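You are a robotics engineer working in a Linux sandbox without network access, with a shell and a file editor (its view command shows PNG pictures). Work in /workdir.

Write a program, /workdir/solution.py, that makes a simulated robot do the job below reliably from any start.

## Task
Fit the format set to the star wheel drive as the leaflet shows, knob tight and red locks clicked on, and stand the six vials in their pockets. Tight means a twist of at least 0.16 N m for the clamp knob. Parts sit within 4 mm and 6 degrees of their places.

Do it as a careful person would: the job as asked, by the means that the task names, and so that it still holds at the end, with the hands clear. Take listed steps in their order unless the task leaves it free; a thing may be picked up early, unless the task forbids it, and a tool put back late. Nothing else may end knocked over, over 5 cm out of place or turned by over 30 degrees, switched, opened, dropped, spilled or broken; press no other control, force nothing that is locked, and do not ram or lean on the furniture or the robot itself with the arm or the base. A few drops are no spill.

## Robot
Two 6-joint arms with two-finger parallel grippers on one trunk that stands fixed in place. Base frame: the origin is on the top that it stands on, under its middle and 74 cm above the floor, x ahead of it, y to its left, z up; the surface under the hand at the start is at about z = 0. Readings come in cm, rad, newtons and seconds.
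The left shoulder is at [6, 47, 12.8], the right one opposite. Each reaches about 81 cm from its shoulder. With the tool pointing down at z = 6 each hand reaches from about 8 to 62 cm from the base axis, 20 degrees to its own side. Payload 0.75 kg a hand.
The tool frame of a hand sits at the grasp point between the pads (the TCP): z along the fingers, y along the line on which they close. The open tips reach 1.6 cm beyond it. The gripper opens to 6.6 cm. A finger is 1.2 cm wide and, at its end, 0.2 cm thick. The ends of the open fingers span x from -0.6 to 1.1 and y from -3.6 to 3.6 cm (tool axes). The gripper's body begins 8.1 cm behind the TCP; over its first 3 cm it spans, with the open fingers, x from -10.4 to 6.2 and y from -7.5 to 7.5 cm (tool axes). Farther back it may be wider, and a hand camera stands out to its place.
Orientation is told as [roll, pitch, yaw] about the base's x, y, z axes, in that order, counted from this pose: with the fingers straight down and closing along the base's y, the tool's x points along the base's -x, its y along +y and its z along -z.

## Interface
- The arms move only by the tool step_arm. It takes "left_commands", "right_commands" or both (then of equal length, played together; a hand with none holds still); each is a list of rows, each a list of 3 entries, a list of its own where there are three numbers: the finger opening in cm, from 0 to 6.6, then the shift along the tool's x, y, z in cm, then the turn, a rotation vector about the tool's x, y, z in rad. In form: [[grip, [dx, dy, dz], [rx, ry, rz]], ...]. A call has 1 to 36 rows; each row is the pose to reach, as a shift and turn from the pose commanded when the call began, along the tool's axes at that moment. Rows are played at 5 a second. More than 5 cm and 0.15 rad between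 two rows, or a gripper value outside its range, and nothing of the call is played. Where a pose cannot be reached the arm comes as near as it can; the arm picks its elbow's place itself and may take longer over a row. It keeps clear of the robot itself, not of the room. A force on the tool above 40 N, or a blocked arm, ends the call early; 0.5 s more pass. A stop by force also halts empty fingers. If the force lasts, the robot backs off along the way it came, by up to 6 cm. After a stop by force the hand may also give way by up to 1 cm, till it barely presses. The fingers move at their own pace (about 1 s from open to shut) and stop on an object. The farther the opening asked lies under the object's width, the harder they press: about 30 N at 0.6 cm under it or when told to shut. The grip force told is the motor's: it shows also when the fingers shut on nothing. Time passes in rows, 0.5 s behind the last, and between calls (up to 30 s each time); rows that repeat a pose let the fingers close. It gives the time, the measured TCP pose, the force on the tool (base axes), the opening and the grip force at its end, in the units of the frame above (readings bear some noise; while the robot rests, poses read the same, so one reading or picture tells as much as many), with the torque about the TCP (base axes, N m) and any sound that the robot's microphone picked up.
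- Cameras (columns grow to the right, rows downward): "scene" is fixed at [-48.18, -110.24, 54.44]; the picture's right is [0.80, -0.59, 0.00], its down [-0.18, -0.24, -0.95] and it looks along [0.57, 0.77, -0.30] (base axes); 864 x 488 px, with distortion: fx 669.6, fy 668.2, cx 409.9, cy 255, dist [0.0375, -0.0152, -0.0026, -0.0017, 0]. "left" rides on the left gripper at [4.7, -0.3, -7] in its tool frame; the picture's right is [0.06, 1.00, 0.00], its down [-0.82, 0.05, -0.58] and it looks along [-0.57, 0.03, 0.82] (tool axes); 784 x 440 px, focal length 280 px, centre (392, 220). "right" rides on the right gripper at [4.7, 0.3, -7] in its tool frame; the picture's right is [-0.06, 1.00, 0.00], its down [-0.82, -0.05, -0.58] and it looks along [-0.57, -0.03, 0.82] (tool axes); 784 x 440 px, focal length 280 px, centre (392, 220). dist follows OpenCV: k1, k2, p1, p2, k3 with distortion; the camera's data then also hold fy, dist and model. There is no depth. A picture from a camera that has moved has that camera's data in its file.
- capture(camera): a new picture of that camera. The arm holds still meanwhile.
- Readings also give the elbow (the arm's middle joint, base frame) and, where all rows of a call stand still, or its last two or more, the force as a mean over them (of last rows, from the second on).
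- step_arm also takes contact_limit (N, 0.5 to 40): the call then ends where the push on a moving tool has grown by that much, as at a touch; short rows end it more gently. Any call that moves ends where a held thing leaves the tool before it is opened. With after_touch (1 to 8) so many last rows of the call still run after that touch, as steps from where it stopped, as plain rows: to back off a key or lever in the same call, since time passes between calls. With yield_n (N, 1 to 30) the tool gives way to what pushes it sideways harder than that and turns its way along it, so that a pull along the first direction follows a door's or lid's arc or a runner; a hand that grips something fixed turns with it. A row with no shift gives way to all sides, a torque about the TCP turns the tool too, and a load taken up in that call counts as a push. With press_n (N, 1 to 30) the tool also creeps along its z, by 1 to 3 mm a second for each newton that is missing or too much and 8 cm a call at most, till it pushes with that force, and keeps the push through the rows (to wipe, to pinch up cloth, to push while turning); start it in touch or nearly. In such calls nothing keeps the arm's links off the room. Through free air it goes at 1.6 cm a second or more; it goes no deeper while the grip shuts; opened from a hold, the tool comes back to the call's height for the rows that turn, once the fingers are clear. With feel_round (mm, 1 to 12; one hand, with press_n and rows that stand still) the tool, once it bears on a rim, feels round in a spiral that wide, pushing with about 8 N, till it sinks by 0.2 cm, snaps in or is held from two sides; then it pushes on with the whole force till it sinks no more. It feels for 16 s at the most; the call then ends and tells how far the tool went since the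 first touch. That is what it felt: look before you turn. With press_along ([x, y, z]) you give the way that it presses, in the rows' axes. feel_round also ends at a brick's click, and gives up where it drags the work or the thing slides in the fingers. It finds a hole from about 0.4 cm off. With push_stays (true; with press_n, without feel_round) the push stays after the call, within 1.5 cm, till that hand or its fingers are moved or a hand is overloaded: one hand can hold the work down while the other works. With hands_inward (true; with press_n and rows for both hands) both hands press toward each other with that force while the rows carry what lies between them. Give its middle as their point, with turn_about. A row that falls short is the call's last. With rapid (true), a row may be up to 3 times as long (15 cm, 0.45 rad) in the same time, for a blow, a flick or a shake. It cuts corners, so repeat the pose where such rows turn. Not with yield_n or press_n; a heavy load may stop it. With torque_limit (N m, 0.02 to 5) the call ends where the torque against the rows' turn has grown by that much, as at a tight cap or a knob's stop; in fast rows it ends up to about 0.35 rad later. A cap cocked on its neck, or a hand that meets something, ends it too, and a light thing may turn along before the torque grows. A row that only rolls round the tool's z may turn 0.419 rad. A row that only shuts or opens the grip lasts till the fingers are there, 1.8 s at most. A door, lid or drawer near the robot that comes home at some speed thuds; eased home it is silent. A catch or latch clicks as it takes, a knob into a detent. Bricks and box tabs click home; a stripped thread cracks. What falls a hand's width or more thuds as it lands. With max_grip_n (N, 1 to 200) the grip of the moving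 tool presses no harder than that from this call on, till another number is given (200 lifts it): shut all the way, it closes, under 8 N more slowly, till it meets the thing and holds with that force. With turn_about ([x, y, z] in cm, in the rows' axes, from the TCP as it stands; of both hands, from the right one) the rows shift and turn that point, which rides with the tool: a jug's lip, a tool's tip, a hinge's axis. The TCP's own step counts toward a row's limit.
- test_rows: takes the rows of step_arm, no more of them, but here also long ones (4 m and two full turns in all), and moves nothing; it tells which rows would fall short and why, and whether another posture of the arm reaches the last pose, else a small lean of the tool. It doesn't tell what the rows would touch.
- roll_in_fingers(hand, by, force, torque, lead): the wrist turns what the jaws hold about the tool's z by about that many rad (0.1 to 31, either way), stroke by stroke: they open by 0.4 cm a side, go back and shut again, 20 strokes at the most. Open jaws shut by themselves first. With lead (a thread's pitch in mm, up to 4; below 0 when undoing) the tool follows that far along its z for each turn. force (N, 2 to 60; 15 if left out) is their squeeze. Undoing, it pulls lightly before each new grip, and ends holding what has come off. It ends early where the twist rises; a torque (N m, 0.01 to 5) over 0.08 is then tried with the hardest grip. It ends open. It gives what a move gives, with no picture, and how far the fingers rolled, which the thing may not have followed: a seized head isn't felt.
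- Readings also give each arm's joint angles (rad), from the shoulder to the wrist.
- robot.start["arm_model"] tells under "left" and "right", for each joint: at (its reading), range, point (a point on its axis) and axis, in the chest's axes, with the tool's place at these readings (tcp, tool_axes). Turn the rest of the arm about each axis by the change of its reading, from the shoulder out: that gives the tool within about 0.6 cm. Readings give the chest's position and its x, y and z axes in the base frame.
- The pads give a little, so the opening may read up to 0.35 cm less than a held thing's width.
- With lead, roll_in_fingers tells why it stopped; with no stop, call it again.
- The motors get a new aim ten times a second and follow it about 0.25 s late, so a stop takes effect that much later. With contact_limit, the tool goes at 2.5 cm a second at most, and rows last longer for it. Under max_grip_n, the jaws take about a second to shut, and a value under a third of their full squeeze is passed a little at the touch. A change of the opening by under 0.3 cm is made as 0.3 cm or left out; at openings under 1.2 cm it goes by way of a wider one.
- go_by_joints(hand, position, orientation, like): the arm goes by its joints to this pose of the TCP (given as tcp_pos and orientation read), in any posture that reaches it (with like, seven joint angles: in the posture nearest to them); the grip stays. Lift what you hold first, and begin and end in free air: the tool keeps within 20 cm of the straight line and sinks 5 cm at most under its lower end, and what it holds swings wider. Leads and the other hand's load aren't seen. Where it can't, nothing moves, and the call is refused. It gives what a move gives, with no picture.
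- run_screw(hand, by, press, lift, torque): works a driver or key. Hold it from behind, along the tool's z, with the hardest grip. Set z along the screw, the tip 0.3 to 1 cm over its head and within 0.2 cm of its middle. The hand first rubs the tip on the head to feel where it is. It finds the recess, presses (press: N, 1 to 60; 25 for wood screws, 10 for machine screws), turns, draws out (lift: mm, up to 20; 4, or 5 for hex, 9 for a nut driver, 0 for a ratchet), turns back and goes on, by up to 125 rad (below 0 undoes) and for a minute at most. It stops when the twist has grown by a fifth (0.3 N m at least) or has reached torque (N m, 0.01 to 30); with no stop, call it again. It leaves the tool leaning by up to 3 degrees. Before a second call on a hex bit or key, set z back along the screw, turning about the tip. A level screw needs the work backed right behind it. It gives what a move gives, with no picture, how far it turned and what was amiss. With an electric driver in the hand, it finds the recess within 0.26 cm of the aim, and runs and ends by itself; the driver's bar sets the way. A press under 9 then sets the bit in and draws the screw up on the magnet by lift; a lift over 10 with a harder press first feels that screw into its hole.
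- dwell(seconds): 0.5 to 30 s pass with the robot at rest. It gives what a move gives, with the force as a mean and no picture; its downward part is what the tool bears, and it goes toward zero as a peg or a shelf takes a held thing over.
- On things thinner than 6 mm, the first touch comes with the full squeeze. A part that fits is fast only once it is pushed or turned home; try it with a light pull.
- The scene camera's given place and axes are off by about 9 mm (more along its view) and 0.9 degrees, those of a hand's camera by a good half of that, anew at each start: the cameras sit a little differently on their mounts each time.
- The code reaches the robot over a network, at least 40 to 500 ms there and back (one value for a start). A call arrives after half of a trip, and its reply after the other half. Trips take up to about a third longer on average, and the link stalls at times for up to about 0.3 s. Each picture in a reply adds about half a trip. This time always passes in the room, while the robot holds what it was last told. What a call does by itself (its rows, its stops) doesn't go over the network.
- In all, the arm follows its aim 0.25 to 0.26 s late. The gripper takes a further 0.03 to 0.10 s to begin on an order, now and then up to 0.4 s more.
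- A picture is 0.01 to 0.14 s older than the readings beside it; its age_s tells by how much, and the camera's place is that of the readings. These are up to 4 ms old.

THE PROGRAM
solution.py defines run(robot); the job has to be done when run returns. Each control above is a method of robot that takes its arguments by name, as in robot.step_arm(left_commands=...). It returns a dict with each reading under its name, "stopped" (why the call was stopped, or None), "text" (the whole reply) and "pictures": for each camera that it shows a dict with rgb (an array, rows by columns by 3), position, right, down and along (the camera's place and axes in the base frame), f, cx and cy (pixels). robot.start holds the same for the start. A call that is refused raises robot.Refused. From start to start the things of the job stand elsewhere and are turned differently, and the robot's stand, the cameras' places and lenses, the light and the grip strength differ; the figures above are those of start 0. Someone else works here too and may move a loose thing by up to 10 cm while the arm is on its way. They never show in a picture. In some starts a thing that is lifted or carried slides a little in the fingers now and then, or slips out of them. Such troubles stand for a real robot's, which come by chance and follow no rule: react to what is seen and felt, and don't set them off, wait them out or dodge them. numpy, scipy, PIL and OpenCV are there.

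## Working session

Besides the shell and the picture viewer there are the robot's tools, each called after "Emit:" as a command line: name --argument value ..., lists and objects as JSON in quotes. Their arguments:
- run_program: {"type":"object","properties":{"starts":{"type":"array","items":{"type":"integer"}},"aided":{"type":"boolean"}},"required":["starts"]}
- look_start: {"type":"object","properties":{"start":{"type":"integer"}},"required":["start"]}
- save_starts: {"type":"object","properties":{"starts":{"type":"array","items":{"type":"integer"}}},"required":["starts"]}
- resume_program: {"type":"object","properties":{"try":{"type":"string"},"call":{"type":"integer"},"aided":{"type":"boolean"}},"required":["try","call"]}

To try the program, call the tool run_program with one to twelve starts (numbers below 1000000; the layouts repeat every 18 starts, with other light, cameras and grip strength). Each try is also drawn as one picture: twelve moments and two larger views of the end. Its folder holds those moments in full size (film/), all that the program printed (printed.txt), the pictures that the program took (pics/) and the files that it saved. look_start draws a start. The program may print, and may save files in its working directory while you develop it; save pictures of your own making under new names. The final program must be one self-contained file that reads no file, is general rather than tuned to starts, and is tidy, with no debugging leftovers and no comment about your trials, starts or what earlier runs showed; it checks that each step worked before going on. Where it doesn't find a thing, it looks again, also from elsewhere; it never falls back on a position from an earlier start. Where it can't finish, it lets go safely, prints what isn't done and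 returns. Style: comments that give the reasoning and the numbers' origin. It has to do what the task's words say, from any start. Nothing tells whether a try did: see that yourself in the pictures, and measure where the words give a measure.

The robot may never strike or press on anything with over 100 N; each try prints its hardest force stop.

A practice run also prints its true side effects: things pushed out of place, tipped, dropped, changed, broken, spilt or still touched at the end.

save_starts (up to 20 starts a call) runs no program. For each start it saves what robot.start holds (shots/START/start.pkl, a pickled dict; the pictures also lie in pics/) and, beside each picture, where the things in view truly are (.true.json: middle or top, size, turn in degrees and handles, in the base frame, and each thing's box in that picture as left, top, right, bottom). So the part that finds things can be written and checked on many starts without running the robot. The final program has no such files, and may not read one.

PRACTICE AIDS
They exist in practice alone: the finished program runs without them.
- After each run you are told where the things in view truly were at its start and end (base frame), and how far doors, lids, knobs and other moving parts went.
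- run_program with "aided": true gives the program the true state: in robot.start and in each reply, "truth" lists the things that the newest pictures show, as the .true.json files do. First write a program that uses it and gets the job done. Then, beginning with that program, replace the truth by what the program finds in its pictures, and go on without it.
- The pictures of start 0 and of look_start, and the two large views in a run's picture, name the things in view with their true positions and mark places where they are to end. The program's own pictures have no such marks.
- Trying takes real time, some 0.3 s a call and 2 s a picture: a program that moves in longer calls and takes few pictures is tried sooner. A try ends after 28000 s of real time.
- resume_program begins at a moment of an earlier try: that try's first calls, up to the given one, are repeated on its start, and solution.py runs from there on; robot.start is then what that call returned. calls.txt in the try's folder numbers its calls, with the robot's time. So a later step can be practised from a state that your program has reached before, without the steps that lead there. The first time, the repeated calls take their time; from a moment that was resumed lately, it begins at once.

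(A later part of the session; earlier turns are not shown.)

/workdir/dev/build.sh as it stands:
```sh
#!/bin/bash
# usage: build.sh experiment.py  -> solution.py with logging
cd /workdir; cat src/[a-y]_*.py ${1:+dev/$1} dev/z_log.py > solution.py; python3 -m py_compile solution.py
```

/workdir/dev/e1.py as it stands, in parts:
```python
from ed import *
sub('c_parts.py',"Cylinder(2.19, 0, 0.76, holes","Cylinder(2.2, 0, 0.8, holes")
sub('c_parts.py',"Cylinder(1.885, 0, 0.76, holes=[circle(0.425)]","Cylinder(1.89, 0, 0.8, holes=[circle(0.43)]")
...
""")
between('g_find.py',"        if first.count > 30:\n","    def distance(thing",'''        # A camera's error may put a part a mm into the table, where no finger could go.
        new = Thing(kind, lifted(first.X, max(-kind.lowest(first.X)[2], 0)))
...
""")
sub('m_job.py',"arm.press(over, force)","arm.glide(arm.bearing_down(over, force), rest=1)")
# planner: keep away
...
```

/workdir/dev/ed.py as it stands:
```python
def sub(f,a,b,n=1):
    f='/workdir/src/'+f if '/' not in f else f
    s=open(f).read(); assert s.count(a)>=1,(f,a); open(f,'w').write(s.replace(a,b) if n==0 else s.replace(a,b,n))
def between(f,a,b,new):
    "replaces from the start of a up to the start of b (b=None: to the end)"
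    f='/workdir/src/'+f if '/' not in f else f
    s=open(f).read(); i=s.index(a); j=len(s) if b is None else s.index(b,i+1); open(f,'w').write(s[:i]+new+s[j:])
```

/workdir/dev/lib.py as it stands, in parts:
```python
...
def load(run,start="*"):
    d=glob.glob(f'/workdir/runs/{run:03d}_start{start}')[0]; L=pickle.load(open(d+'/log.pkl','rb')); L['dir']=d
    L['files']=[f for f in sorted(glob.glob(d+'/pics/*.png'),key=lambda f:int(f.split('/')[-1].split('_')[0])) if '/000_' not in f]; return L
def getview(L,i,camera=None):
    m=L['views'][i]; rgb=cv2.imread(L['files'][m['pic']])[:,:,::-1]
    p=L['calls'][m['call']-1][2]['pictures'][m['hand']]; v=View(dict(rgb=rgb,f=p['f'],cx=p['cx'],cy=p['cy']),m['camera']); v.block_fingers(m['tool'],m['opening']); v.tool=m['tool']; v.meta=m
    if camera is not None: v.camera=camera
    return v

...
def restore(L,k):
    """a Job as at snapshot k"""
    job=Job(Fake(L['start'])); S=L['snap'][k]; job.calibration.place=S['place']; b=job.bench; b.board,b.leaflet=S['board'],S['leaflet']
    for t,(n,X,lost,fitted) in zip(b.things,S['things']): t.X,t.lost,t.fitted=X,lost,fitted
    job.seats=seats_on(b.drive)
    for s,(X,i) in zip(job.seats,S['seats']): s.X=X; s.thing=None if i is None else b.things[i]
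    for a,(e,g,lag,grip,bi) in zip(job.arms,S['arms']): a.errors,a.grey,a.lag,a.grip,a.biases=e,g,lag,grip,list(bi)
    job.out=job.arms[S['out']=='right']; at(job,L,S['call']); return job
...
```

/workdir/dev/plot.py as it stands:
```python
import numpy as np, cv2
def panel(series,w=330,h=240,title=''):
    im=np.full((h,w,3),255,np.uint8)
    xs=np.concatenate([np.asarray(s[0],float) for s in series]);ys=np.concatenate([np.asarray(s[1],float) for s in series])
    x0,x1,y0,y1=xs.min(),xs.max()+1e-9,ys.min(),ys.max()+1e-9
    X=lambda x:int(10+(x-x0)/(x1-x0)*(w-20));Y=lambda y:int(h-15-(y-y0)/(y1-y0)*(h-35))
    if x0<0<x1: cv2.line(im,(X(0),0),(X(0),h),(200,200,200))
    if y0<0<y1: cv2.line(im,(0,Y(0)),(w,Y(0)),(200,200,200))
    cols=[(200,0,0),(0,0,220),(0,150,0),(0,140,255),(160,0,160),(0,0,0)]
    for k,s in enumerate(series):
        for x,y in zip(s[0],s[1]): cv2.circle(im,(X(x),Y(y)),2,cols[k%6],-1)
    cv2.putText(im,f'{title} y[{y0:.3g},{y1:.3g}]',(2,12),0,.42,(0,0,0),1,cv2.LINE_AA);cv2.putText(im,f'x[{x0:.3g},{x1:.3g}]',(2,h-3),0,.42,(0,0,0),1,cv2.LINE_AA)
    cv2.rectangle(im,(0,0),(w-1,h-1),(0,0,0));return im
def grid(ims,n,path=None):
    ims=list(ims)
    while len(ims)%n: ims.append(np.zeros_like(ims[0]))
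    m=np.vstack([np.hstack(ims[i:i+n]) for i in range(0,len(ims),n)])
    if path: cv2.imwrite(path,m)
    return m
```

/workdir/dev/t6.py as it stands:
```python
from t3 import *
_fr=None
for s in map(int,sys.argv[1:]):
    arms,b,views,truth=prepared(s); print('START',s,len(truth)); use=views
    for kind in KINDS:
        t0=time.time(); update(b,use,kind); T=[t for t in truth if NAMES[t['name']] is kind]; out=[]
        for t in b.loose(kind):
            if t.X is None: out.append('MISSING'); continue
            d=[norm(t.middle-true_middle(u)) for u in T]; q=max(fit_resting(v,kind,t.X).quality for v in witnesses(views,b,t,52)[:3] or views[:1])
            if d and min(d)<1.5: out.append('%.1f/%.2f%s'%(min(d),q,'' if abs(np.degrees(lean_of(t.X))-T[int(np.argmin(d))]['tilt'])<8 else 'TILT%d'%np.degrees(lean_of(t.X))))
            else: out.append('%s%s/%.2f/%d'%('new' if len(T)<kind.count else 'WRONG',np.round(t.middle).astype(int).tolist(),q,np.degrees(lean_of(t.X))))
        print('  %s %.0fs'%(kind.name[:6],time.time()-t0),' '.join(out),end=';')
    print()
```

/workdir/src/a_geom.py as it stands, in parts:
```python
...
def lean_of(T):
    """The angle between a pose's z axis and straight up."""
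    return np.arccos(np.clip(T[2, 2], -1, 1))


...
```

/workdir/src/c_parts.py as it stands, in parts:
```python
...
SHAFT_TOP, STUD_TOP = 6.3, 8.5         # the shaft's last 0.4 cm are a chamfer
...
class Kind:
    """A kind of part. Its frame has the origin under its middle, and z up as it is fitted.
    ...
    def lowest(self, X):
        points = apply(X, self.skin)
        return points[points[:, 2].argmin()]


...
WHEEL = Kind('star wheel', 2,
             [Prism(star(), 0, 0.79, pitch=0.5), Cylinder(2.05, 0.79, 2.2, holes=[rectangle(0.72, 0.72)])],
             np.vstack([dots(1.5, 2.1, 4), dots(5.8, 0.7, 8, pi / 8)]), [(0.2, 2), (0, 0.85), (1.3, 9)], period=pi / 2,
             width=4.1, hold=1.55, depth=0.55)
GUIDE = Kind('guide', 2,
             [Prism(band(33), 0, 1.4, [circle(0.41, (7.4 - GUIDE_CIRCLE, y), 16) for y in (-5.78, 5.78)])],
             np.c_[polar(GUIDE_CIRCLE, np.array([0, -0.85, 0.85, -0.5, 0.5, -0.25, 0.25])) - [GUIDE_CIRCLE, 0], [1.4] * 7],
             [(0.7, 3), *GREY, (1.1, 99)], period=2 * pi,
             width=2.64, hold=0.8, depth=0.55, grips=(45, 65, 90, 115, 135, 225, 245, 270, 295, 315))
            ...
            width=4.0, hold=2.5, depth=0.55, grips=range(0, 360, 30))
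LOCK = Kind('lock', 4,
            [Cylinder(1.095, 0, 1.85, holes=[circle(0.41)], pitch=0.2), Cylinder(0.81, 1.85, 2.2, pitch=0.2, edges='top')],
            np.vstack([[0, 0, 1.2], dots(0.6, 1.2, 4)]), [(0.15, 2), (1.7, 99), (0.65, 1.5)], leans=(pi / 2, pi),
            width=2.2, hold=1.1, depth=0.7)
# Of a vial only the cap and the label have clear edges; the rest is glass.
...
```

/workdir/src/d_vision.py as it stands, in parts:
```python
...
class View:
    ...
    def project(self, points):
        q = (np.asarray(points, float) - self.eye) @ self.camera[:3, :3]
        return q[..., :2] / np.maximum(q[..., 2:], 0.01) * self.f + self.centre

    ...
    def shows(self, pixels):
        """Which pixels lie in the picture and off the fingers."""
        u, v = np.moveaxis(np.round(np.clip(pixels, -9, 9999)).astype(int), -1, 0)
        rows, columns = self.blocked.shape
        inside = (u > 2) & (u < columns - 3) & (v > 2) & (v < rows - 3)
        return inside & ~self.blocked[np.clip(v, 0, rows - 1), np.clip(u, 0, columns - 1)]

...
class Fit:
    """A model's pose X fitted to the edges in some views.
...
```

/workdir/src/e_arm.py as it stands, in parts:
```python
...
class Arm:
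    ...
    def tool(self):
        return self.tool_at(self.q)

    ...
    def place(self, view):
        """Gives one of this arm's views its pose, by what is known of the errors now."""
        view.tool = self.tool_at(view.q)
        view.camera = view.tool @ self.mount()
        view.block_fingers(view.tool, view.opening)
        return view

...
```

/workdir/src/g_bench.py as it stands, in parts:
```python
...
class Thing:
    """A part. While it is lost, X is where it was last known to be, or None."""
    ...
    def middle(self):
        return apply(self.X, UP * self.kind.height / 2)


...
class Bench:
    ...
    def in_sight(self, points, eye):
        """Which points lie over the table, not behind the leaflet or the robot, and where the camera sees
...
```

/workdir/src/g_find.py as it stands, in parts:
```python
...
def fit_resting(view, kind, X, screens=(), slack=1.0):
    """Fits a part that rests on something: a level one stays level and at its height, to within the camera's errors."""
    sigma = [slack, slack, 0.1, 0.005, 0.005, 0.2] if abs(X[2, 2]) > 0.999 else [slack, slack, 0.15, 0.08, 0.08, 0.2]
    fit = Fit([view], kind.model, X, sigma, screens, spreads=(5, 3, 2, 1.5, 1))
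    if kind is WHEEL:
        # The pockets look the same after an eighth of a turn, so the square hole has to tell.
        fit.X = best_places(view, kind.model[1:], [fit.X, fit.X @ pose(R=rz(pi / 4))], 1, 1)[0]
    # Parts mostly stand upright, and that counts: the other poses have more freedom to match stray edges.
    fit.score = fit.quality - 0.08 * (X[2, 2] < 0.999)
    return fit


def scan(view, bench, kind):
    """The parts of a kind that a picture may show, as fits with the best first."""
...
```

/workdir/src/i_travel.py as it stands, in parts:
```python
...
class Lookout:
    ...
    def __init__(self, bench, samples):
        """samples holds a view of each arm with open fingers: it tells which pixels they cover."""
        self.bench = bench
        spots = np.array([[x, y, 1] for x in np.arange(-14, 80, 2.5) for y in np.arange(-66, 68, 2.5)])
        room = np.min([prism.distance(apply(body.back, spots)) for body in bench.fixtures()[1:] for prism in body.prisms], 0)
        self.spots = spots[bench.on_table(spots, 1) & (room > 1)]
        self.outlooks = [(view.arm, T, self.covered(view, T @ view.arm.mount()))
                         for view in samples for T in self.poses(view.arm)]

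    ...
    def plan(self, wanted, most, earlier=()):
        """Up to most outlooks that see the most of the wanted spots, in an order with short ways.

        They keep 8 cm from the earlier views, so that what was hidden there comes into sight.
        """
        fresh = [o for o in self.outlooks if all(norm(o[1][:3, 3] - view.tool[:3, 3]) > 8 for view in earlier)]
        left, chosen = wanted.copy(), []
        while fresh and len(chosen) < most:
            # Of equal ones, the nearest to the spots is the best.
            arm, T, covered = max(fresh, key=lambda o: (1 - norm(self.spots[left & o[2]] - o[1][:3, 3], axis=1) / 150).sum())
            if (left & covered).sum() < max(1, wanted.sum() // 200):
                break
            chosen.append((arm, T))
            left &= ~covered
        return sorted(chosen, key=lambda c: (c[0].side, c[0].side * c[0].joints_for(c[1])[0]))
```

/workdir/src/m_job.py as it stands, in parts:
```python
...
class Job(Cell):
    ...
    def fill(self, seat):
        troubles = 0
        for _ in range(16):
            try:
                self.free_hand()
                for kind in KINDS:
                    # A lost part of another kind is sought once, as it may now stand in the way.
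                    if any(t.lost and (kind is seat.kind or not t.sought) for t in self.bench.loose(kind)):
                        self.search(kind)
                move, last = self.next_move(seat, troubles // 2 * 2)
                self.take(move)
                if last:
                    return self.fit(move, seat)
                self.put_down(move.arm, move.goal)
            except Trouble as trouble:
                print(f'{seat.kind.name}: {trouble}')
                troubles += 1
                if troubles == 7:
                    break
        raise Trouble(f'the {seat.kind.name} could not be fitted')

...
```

View /workdir/viz/a.png

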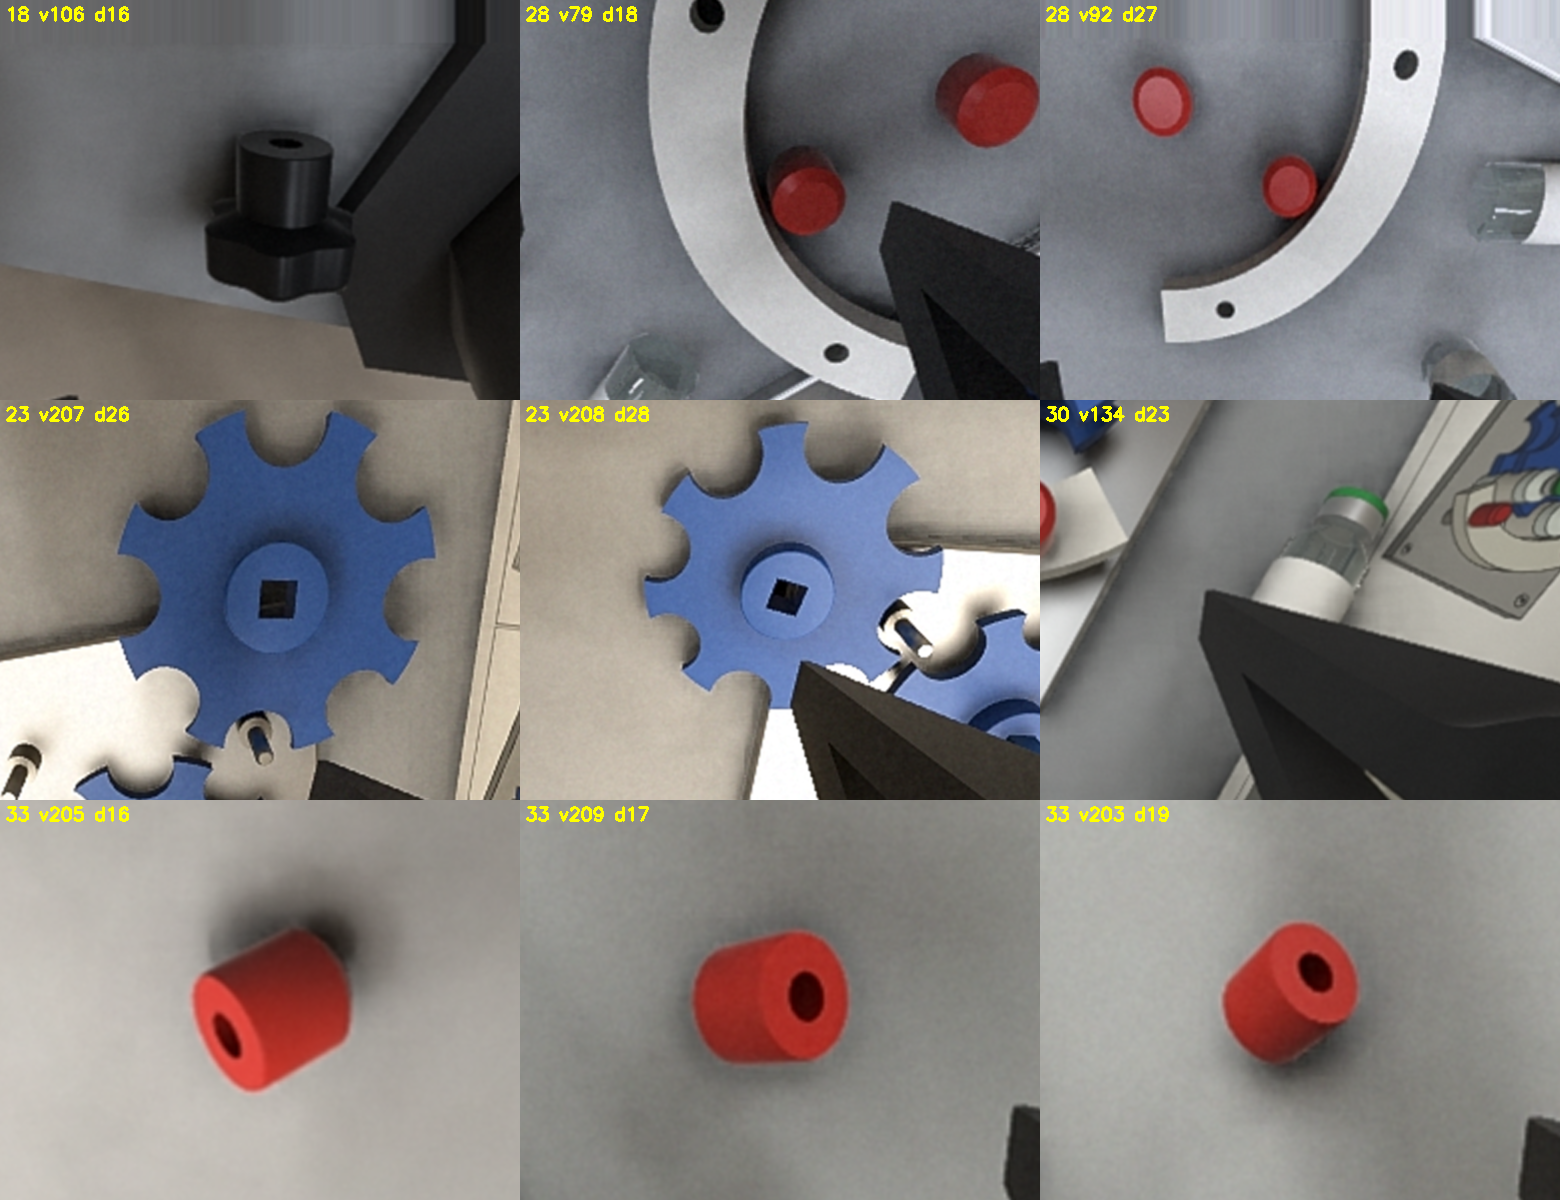

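```bash
cd /workdir/dev && cat > g7.py <<'EOF'
from lib import *
import sys
def views_of(L,job,idx):
    out=[]
    for i in idx:
        v=getview(L,i); v.arm=job.arms[v.meta['hand']=='right']; v.q=v.meta['q']; v.opening=v.meta['opening']; v.i=i; out.append(v.arm.place(v))
    return out
if __name__=='__main__':
  for st,kind,p,first in (('23',WHEEL,[35,9.1,2.2],206),('28',GUIDE,[21.6,2.7,1.3],76),('33',LOCK,[16,-10.5,1.3],195)):
    L=load(23,st); job=restore(L,-1); b=job.bench; p=np.array(p)
    V=[v for v in views_of(L,job,range(first,len(L['views']))) if v.shows(v.project(p[None]))[0] and b.in_sight(p[None],v.eye)[0]][:9]
    for v in V:
        t0=time.time(); F=[f for f in scan(v,b,kind) if norm(Thing(kind,f.X).middle-p)<4]
        print(st,v.i,round(norm(v.eye-p)),'%.1fs'%(time.time()-t0),[(Thing(kind,f.X).middle.round(1).tolist(),round(lean_of(f.X)*57.3),round(f.quality,2),f.count) for f in F[:2]])
EOF
python3 g7.py
python3 - <<'EOF'
from ed import *
sub('c_parts.py','leans=(pi / 2, pi),\n            width=2.2','leans=(pi / 2, 3 * pi / 4, pi),\n            width=2.2')
sub('g_find.py','''    if kind is WHEEL:
        # The pockets''','''    if kind in (WHEEL, GUIDE) and fit.quality < 0.7:
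        # One side may have come to lie on something. These parts are large enough for one picture to tell that.
        leaning = Fit([view], kind.model, X, [slack] * 3 + [0.15, 0.15, 0.2], screens, spreads=(8, 6, 4, 3, 3, 2, 1.5, 1))
        if leaning.quality > fit.quality + 0.15 and -0.4 < kind.lowest(leaning.X)[2] < SHAFT_TOP:
            fit = leaning
    if kind is WHEEL:
        # The pockets''')
EOF
python3 g7.py
```

```text
23 207 26 0.4s []
23 208 28 0.3s []
23 209 34 0.4s []
23 210 31 0.3s []
23 211 34 0.3s []
23 212 47 0.4s []
23 213 37 0.3s []
23 214 37 0.3s [([36.2, 9.1, 1.1], 0, 0.48, 225)]
23 215 42 0.4s []
28 76 27 1.4s [([21.2, 0.7, 1.0], 0, 0.64, 220), ([23.6, 0.2, 0.8], 0, 0.48, 233)]
28 77 34 0.9s [([21.2, 0.8, 0.9], 0, 0.55, 238)]
28 79 18 1.2s [([21.1, 0.7, 1.0], 0, 0.51, 178), ([18.5, 1.9, 0.9], 0, 0.51, 162)]
28 80 27 1.6s [([21.2, 0.7, 1.0], 0, 0.64, 220), ([23.6, 0.2, 0.8], 0, 0.5, 233)]
28 81 36 0.8s []
28 82 30 1.5s [([20.7, 0.6, 0.6], 0, 0.57, 199)]
28 83 18 0.9s [([18.5, 1.9, 0.9], 0, 0.52, 163), ([21.1, 0.7, 1.0], 0, 0.51, 177)]
28 84 27 1.4s [([21.2, 0.7, 1.0], 0, 0.63, 220), ([23.7, 0.2, 0.9], 0, 0.48, 233)]
28 85 36 0.7s [([21.2, 0.8, 0.8], 0, 0.45, 235)]
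33 197 39 0.4s [([16.5, -10.0, 1.1], 92, 0.61, 93)]
33 203 19 0.2s []
33 204 31 0.4s [([16.2, -10.6, 1.0], 95, 0.59, 93)]
33 205 16 0.5s []
33 206 30 0.6s [([16.3, -10.5, 1.2], 84, 0.53, 94)]
33 208 31 0.2s []
33 209 17 0.4s []
33 210 31 0.6s [([16.3, -10.5, 1.2], 84, 0.55, 94)]
33 211 33 0.4s [([15.5, -10.5, 1.1], 180, 0.55, 80)]
23 207 26 0.4s [([35.5, 9.1, 2.3], 9, 0.78, 239)]
23 208 28 0.4s [([35.6, 9.0, 2.3], 10, 0.78, 247)]
23 209 34 0.6s [([35.6, 9.0, 2.2], 10, 0.79, 270)]
23 210 31 0.4s [([35.5, 9.1, 2.3], 9, 0.79, 272)]
23 211 34 0.4s [([35.5, 9.0, 2.3], 9, 0.78, 263)]
23 212 47 0.5s [([35.7, 9.1, 2.1], 10, 0.74, 164), ([35.9, 9.3, 1.8], 9, 0.71, 167)]
23 213 37 0.4s [([35.5, 9.0, 2.2], 9, 0.82, 265), ([35.5, 9.0, 2.2], 9, 0.79, 266)]
23 214 37 0.4s [([35.5, 9.0, 2.2], 9, 0.84, 213), ([35.6, 9.0, 2.1], 9, 0.79, 214)]
23 215 42 0.6s [([35.6, 8.9, 2.3], 10, 0.8, 270)]
28 76 27 1.6s [([21.1, 0.8, 1.1], 7, 0.89, 246), ([23.6, 0.2, 0.8], 0, 0.48, 233)]
28 77 34 1.0s [([21.1, 0.8, 1.0], 9, 0.82, 229)]
28 79 18 1.1s [([21.1, 0.8, 1.2], 7, 0.9, 187), ([18.2, 2.3, 0.9], 7, 0.77, 163)]
28 80 27 1.6s [([21.1, 0.8, 1.1], 7, 0.91, 246), ([23.6, 0.2, 0.8], 0, 0.5, 233)]
28 81 36 0.8s [([21.2, 0.7, 1.1], 8, 0.82, 236)]
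28 82 30 1.7s [([21.1, 0.7, 1.1], 7, 0.81, 197)]
28 83 18 1.1s [([21.2, 0.8, 1.2], 7, 0.91, 184), ([18.8, 1.8, 1.0], 7, 0.74, 170)]
28 84 27 1.6s [([21.1, 0.8, 1.2], 8, 0.91, 246), ([22.5, 0.3, 0.8], 0, 0.49, 220)]
28 85 36 0.9s [([21.2, 0.7, 1.0], 8, 0.82, 236)]
33 197 39 0.6s [([16.5, -10.5, 1.3], 139, 0.68, 78)]
33 203 19 0.4s [([16.3, -10.7, 1.3], 132, 0.87, 85)]
33 204 31 0.6s [([16.3, -10.6, 1.3], 133, 0.82, 92)]
33 205 16 0.9s [([16.3, -10.7, 1.3], 133, 0.76, 90)]
33 206 30 0.6s [([16.3, -10.6, 1.2], 133, 0.85, 86)]
33 208 31 0.3s [([16.3, -10.6, 1.3], 134, 0.72, 93)]
33 209 17 0.9s [([16.3, -10.6, 1.2], 132, 0.87, 81)]
33 210 31 0.6s [([16.3, -10.6, 1.3], 133, 0.83, 88)]
33 211 33 0.6s [([16.2, -10.6, 1.3], 134, 0.85, 80)]
```

```bash
cd /workdir/dev && python3 - <<'EOF'
from ed import *
sub('i_travel.py','''        self.bench = bench
        spots =''','''        self.bench, self.dice = bench, np.random.default_rng(0)
        spots =''')
sub('i_travel.py','''        They keep 8 cm from the earlier views, so that what was hidden there comes into sight.
        """
        fresh = [o for o in self.outlooks if all(norm(o[1][:3, 3] - view.tool[:3, 3]) > 8 for view in earlier)]
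''','''        They keep 8 cm from the earlier views, so that what was hidden there comes into sight. A third of
        the outlooks is left out by chance, so that no search goes just like the last one.
        """
        fresh = [o for o in self.outlooks
                 if self.dice.random() > 1 / 3 and all(norm(o[1][:3, 3] - view.tool[:3, 3]) > 8 for view in earlier)]
''')
sub('m_job.py','for _ in range(16):','for _ in range(20):')
sub('m_job.py','if troubles == 7:','if troubles == 10:')
sub('c_parts.py','''LOCK = Kind(''','''# A lock can come to rest on the 45 degree chamfer of its top.
LOCK = Kind(''')
EOF
cat res6.txt | cut -c1-250; (python3 t6.py 0 5 7 8 9 > res7a.txt &) ; python3 t6.py 10 12 14 15 > res7b.txt; sleep 45; cat res7a.txt res7b.txt | cut -c1-330
```

```text
ERR = [[-0.00445, 0.010282, -0.013007, -0.048105, -0.059302, -0.004408, -0.159985, 0.535725, 0.642088, -0.00662, 0.002073, -0.005696, -0.004679, -0.027158, 0.179835, -0.002485, -0.00111], [0.00138, -7.5e-05, 0.004444, -0.061742, 0.007049, -0.055771, 
BIAS = [[-0.10816, 0.103594, -0.030779, -0.000819, -0.00126, -0.001123], [-0.129219, -0.050101, -0.02523, 0.000949, -0.002445, -1.4e-05]]
HOLD = [[-0.48578, 0.85797, -0.16705, 0.4178], [0.87079, 0.4916, -0.0074, 0.02687], [0.07578, -0.14906, -0.98592, 1.83757], [0.0, 0.0, 0.0, 1.0]]
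MODEL = {'left': {'at': [0.87458, 0.12392, 0.0, 1.34635, 0.00035, 1.68232, 0.87284], 'range': [[-3.05433, 3.05433], [-1.81514, 1.22173], [0.0, 0.0], [0.03491, 3.10669], [-3.05433, 3.05433], [-1.8326, 2.19911], [-3.05433, 3.05433]], 'point': [[6.0, 47
Still running in the background as job /tmp/bash_jobs.1000/fe2fc6cead75 (pid 6755).
```

```bash
cd /workdir/dev && sleep 60; pgrep -f t6.py; cat res7a.txt res7b.txt | cut -c1-330
```

```text
6761
START 10 16
  star w 17s 0.3/0.83 0.3/0.79;  guide 35s 0.7/0.96 0.7/0.95;  bronze 4s 0.3/0.86;  lock 15s 0.5/0.86 0.7/0.80 new[48, -10, 1]/0.80/0 0.6/0.75;  vial 10s 0.7/0.84 0.5/0.83 0.8/0.79 0.6/0.75 0.5/0.80 0.6/0.82;  knob 61s 0.4/0.95;  washer 20s 0.4/0.82;
START 12 16
  star w 17s 0.1/0.81 0.2/0.82;  guide 32s 0.1/0.92 0.1/0.88;  bronze 4s 0.4/0.88;  lock 12s 0.1/0.91 0.1/0.85 new[56, -32, 1]/0.83/0 0.3/0.80;  vial 9s 0.2/0.80 0.2/0.78 0.1/0.83 0.1/0.80 0.2/0.81 0.1/0.76;  knob 50s 0.3/0.81;  washer 21s 0.1/0.82;
START 14 16
  star w 16s 0.4/0.86 0.3/0.83;  guide 35s 0.7/0.90 0.7/0.87;  bronze 4s 0.2/0.90;  lock 11s new[15, -6, 1]/0.87/0 0.9/0.89 0.8/0.88 0.3/0.81;  vial 9s 0.7/0.85 0.7/0.87 0.8/0.77 0.9/0.81 0.8/0.79 0.8/0.73;  knob 55s 0.4/0.71;  washer 21s 0.1/0.80;
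START 15 16
  star w 21s 0.4/0.88 0.3/0.82;  guide 34s 0.2/0.96 0.1/0.89;  bronze 4s 0.4/0.89;  lock 10s 0.1/0.90 0.2/0.91 0.2/0.89 new[41, -20, 1]/0.83/0;  vial 9s 0.4/0.86 0.4/0.85 0.2/0.76 0.2/0.80 0.2/0.70 0.2/0.80;  knob 32s 0.5/0.74;  washer 17s 0.4/0.75;
```

```bash
cd /workdir/dev && while pgrep -f "python3 t6.py" >/dev/null; do sleep 5; done; cat res7a.txt | cut -c1-330; ./build.sh x_job.py && echo built
```

```text
built
```

```bash
cd /workdir/dev && (python3 t6.py 0 5 7 > res7a.txt & python3 t6.py 8 9 > res7c.txt; wait); cat res7a.txt res7c.txt | cut -c1-330
```

```text
START 0 16
  star w 15s 0.3/0.85 0.3/0.83;  guide 34s 0.3/0.96 0.4/0.88;  bronze 4s 0.5/0.85;  lock 11s 0.3/0.92 new[-1, -22, 1]/0.92/0 0.4/0.91 0.5/0.89;  vial 10s 0.3/0.90 0.5/0.80 0.5/0.83 0.5/0.75 0.4/0.73 0.5/0.77;  knob 46s 0.5/0.84;  washer 20s 0.6/0.93;
START 5 17
  star w 16s 0.3/0.80 0.3/0.83;  guide 36s 0.2/0.91 0.2/0.92;  bronze 5s 0.2/0.89;  lock 9s 0.1/0.90 0.1/0.86 0.2/0.90 0.3/0.81;  vial 11s 0.3/0.83 0.3/0.88 0.3/0.78 0.3/0.80 0.3/0.79 0.1/0.74;  knob 50s 0.4/0.78;  washer 21s 0.6/0.81;
START 7 17
  star w 19s 0.1/0.86 0.1/0.83;  guide 34s 0.3/0.95 0.3/0.91;  bronze 4s 0.3/0.85;  lock 14s 0.2/0.90 0.1/0.91 0.3/0.85 0.3/0.79;  vial 10s 0.2/0.87 0.2/0.85 0.4/0.84 0.3/0.80 0.2/0.77 0.3/0.74;  knob 41s 0.1/0.83;  washer 15s 0.1/0.84;
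START 8 16
  star w 15s 0.3/0.85 0.1/0.83;  guide 36s 0.5/0.89 0.3/0.84;  bronze 5s 0.2/0.87;  lock 12s 0.4/0.88 0.3/0.89 new[18, -21, 1]/0.87/0 0.4/0.82;  vial 10s 0.6/0.83 0.4/0.80 0.4/0.80 0.4/0.81 0.3/0.80 0.4/0.77;  knob 40s 0.5/0.73;  washer 17s 0.2/0.92;
START 9 17
  star w 15s 0.3/0.85 0.4/0.84;  guide 32s 0.2/0.93 0.1/0.92;  bronze 4s 0.1/0.87;  lock 15s 0.5/0.89 0.3/0.85 0.5/0.90 0.2/0.86;  vial 12s 0.4/0.86 0.3/0.85 0.2/0.86 0.4/0.86 0.1/0.87 0.4/0.80;  knob 50s 0.3/0.81;  washer 21s 0.3/0.85;
START 8 16
  star w 15s 0.3/0.85 0.1/0.83;  guide 35s 0.5/0.89 0.3/0.84;  bronze 5s 0.2/0.87;  lock 12s 0.4/0.88 0.3/0.89 new[18, -21, 1]/0.87/0 0.4/0.82;  vial 11s 0.6/0.83 0.4/0.80 0.4/0.80 0.4/0.81 0.3/0.80 0.4/0.77;  knob 47s 0.5/0.73;  washer 21s 0.2/0.92;
START 9 17
  star w 19s 0.3/0.85 0.4/0.84;  guide 37s 0.2/0.93 0.1/0.92;  bronze 4s 0.1/0.87;  lock 16s 0.5/0.89 0.3/0.85 0.5/0.90 0.2/0.86;  vial 13s 0.4/0.86 0.3/0.85 0.2/0.86 0.4/0.86 0.1/0.87 0.4/0.80;  knob 54s 0.3/0.81;  washer 23s 0.3/0.85;
```

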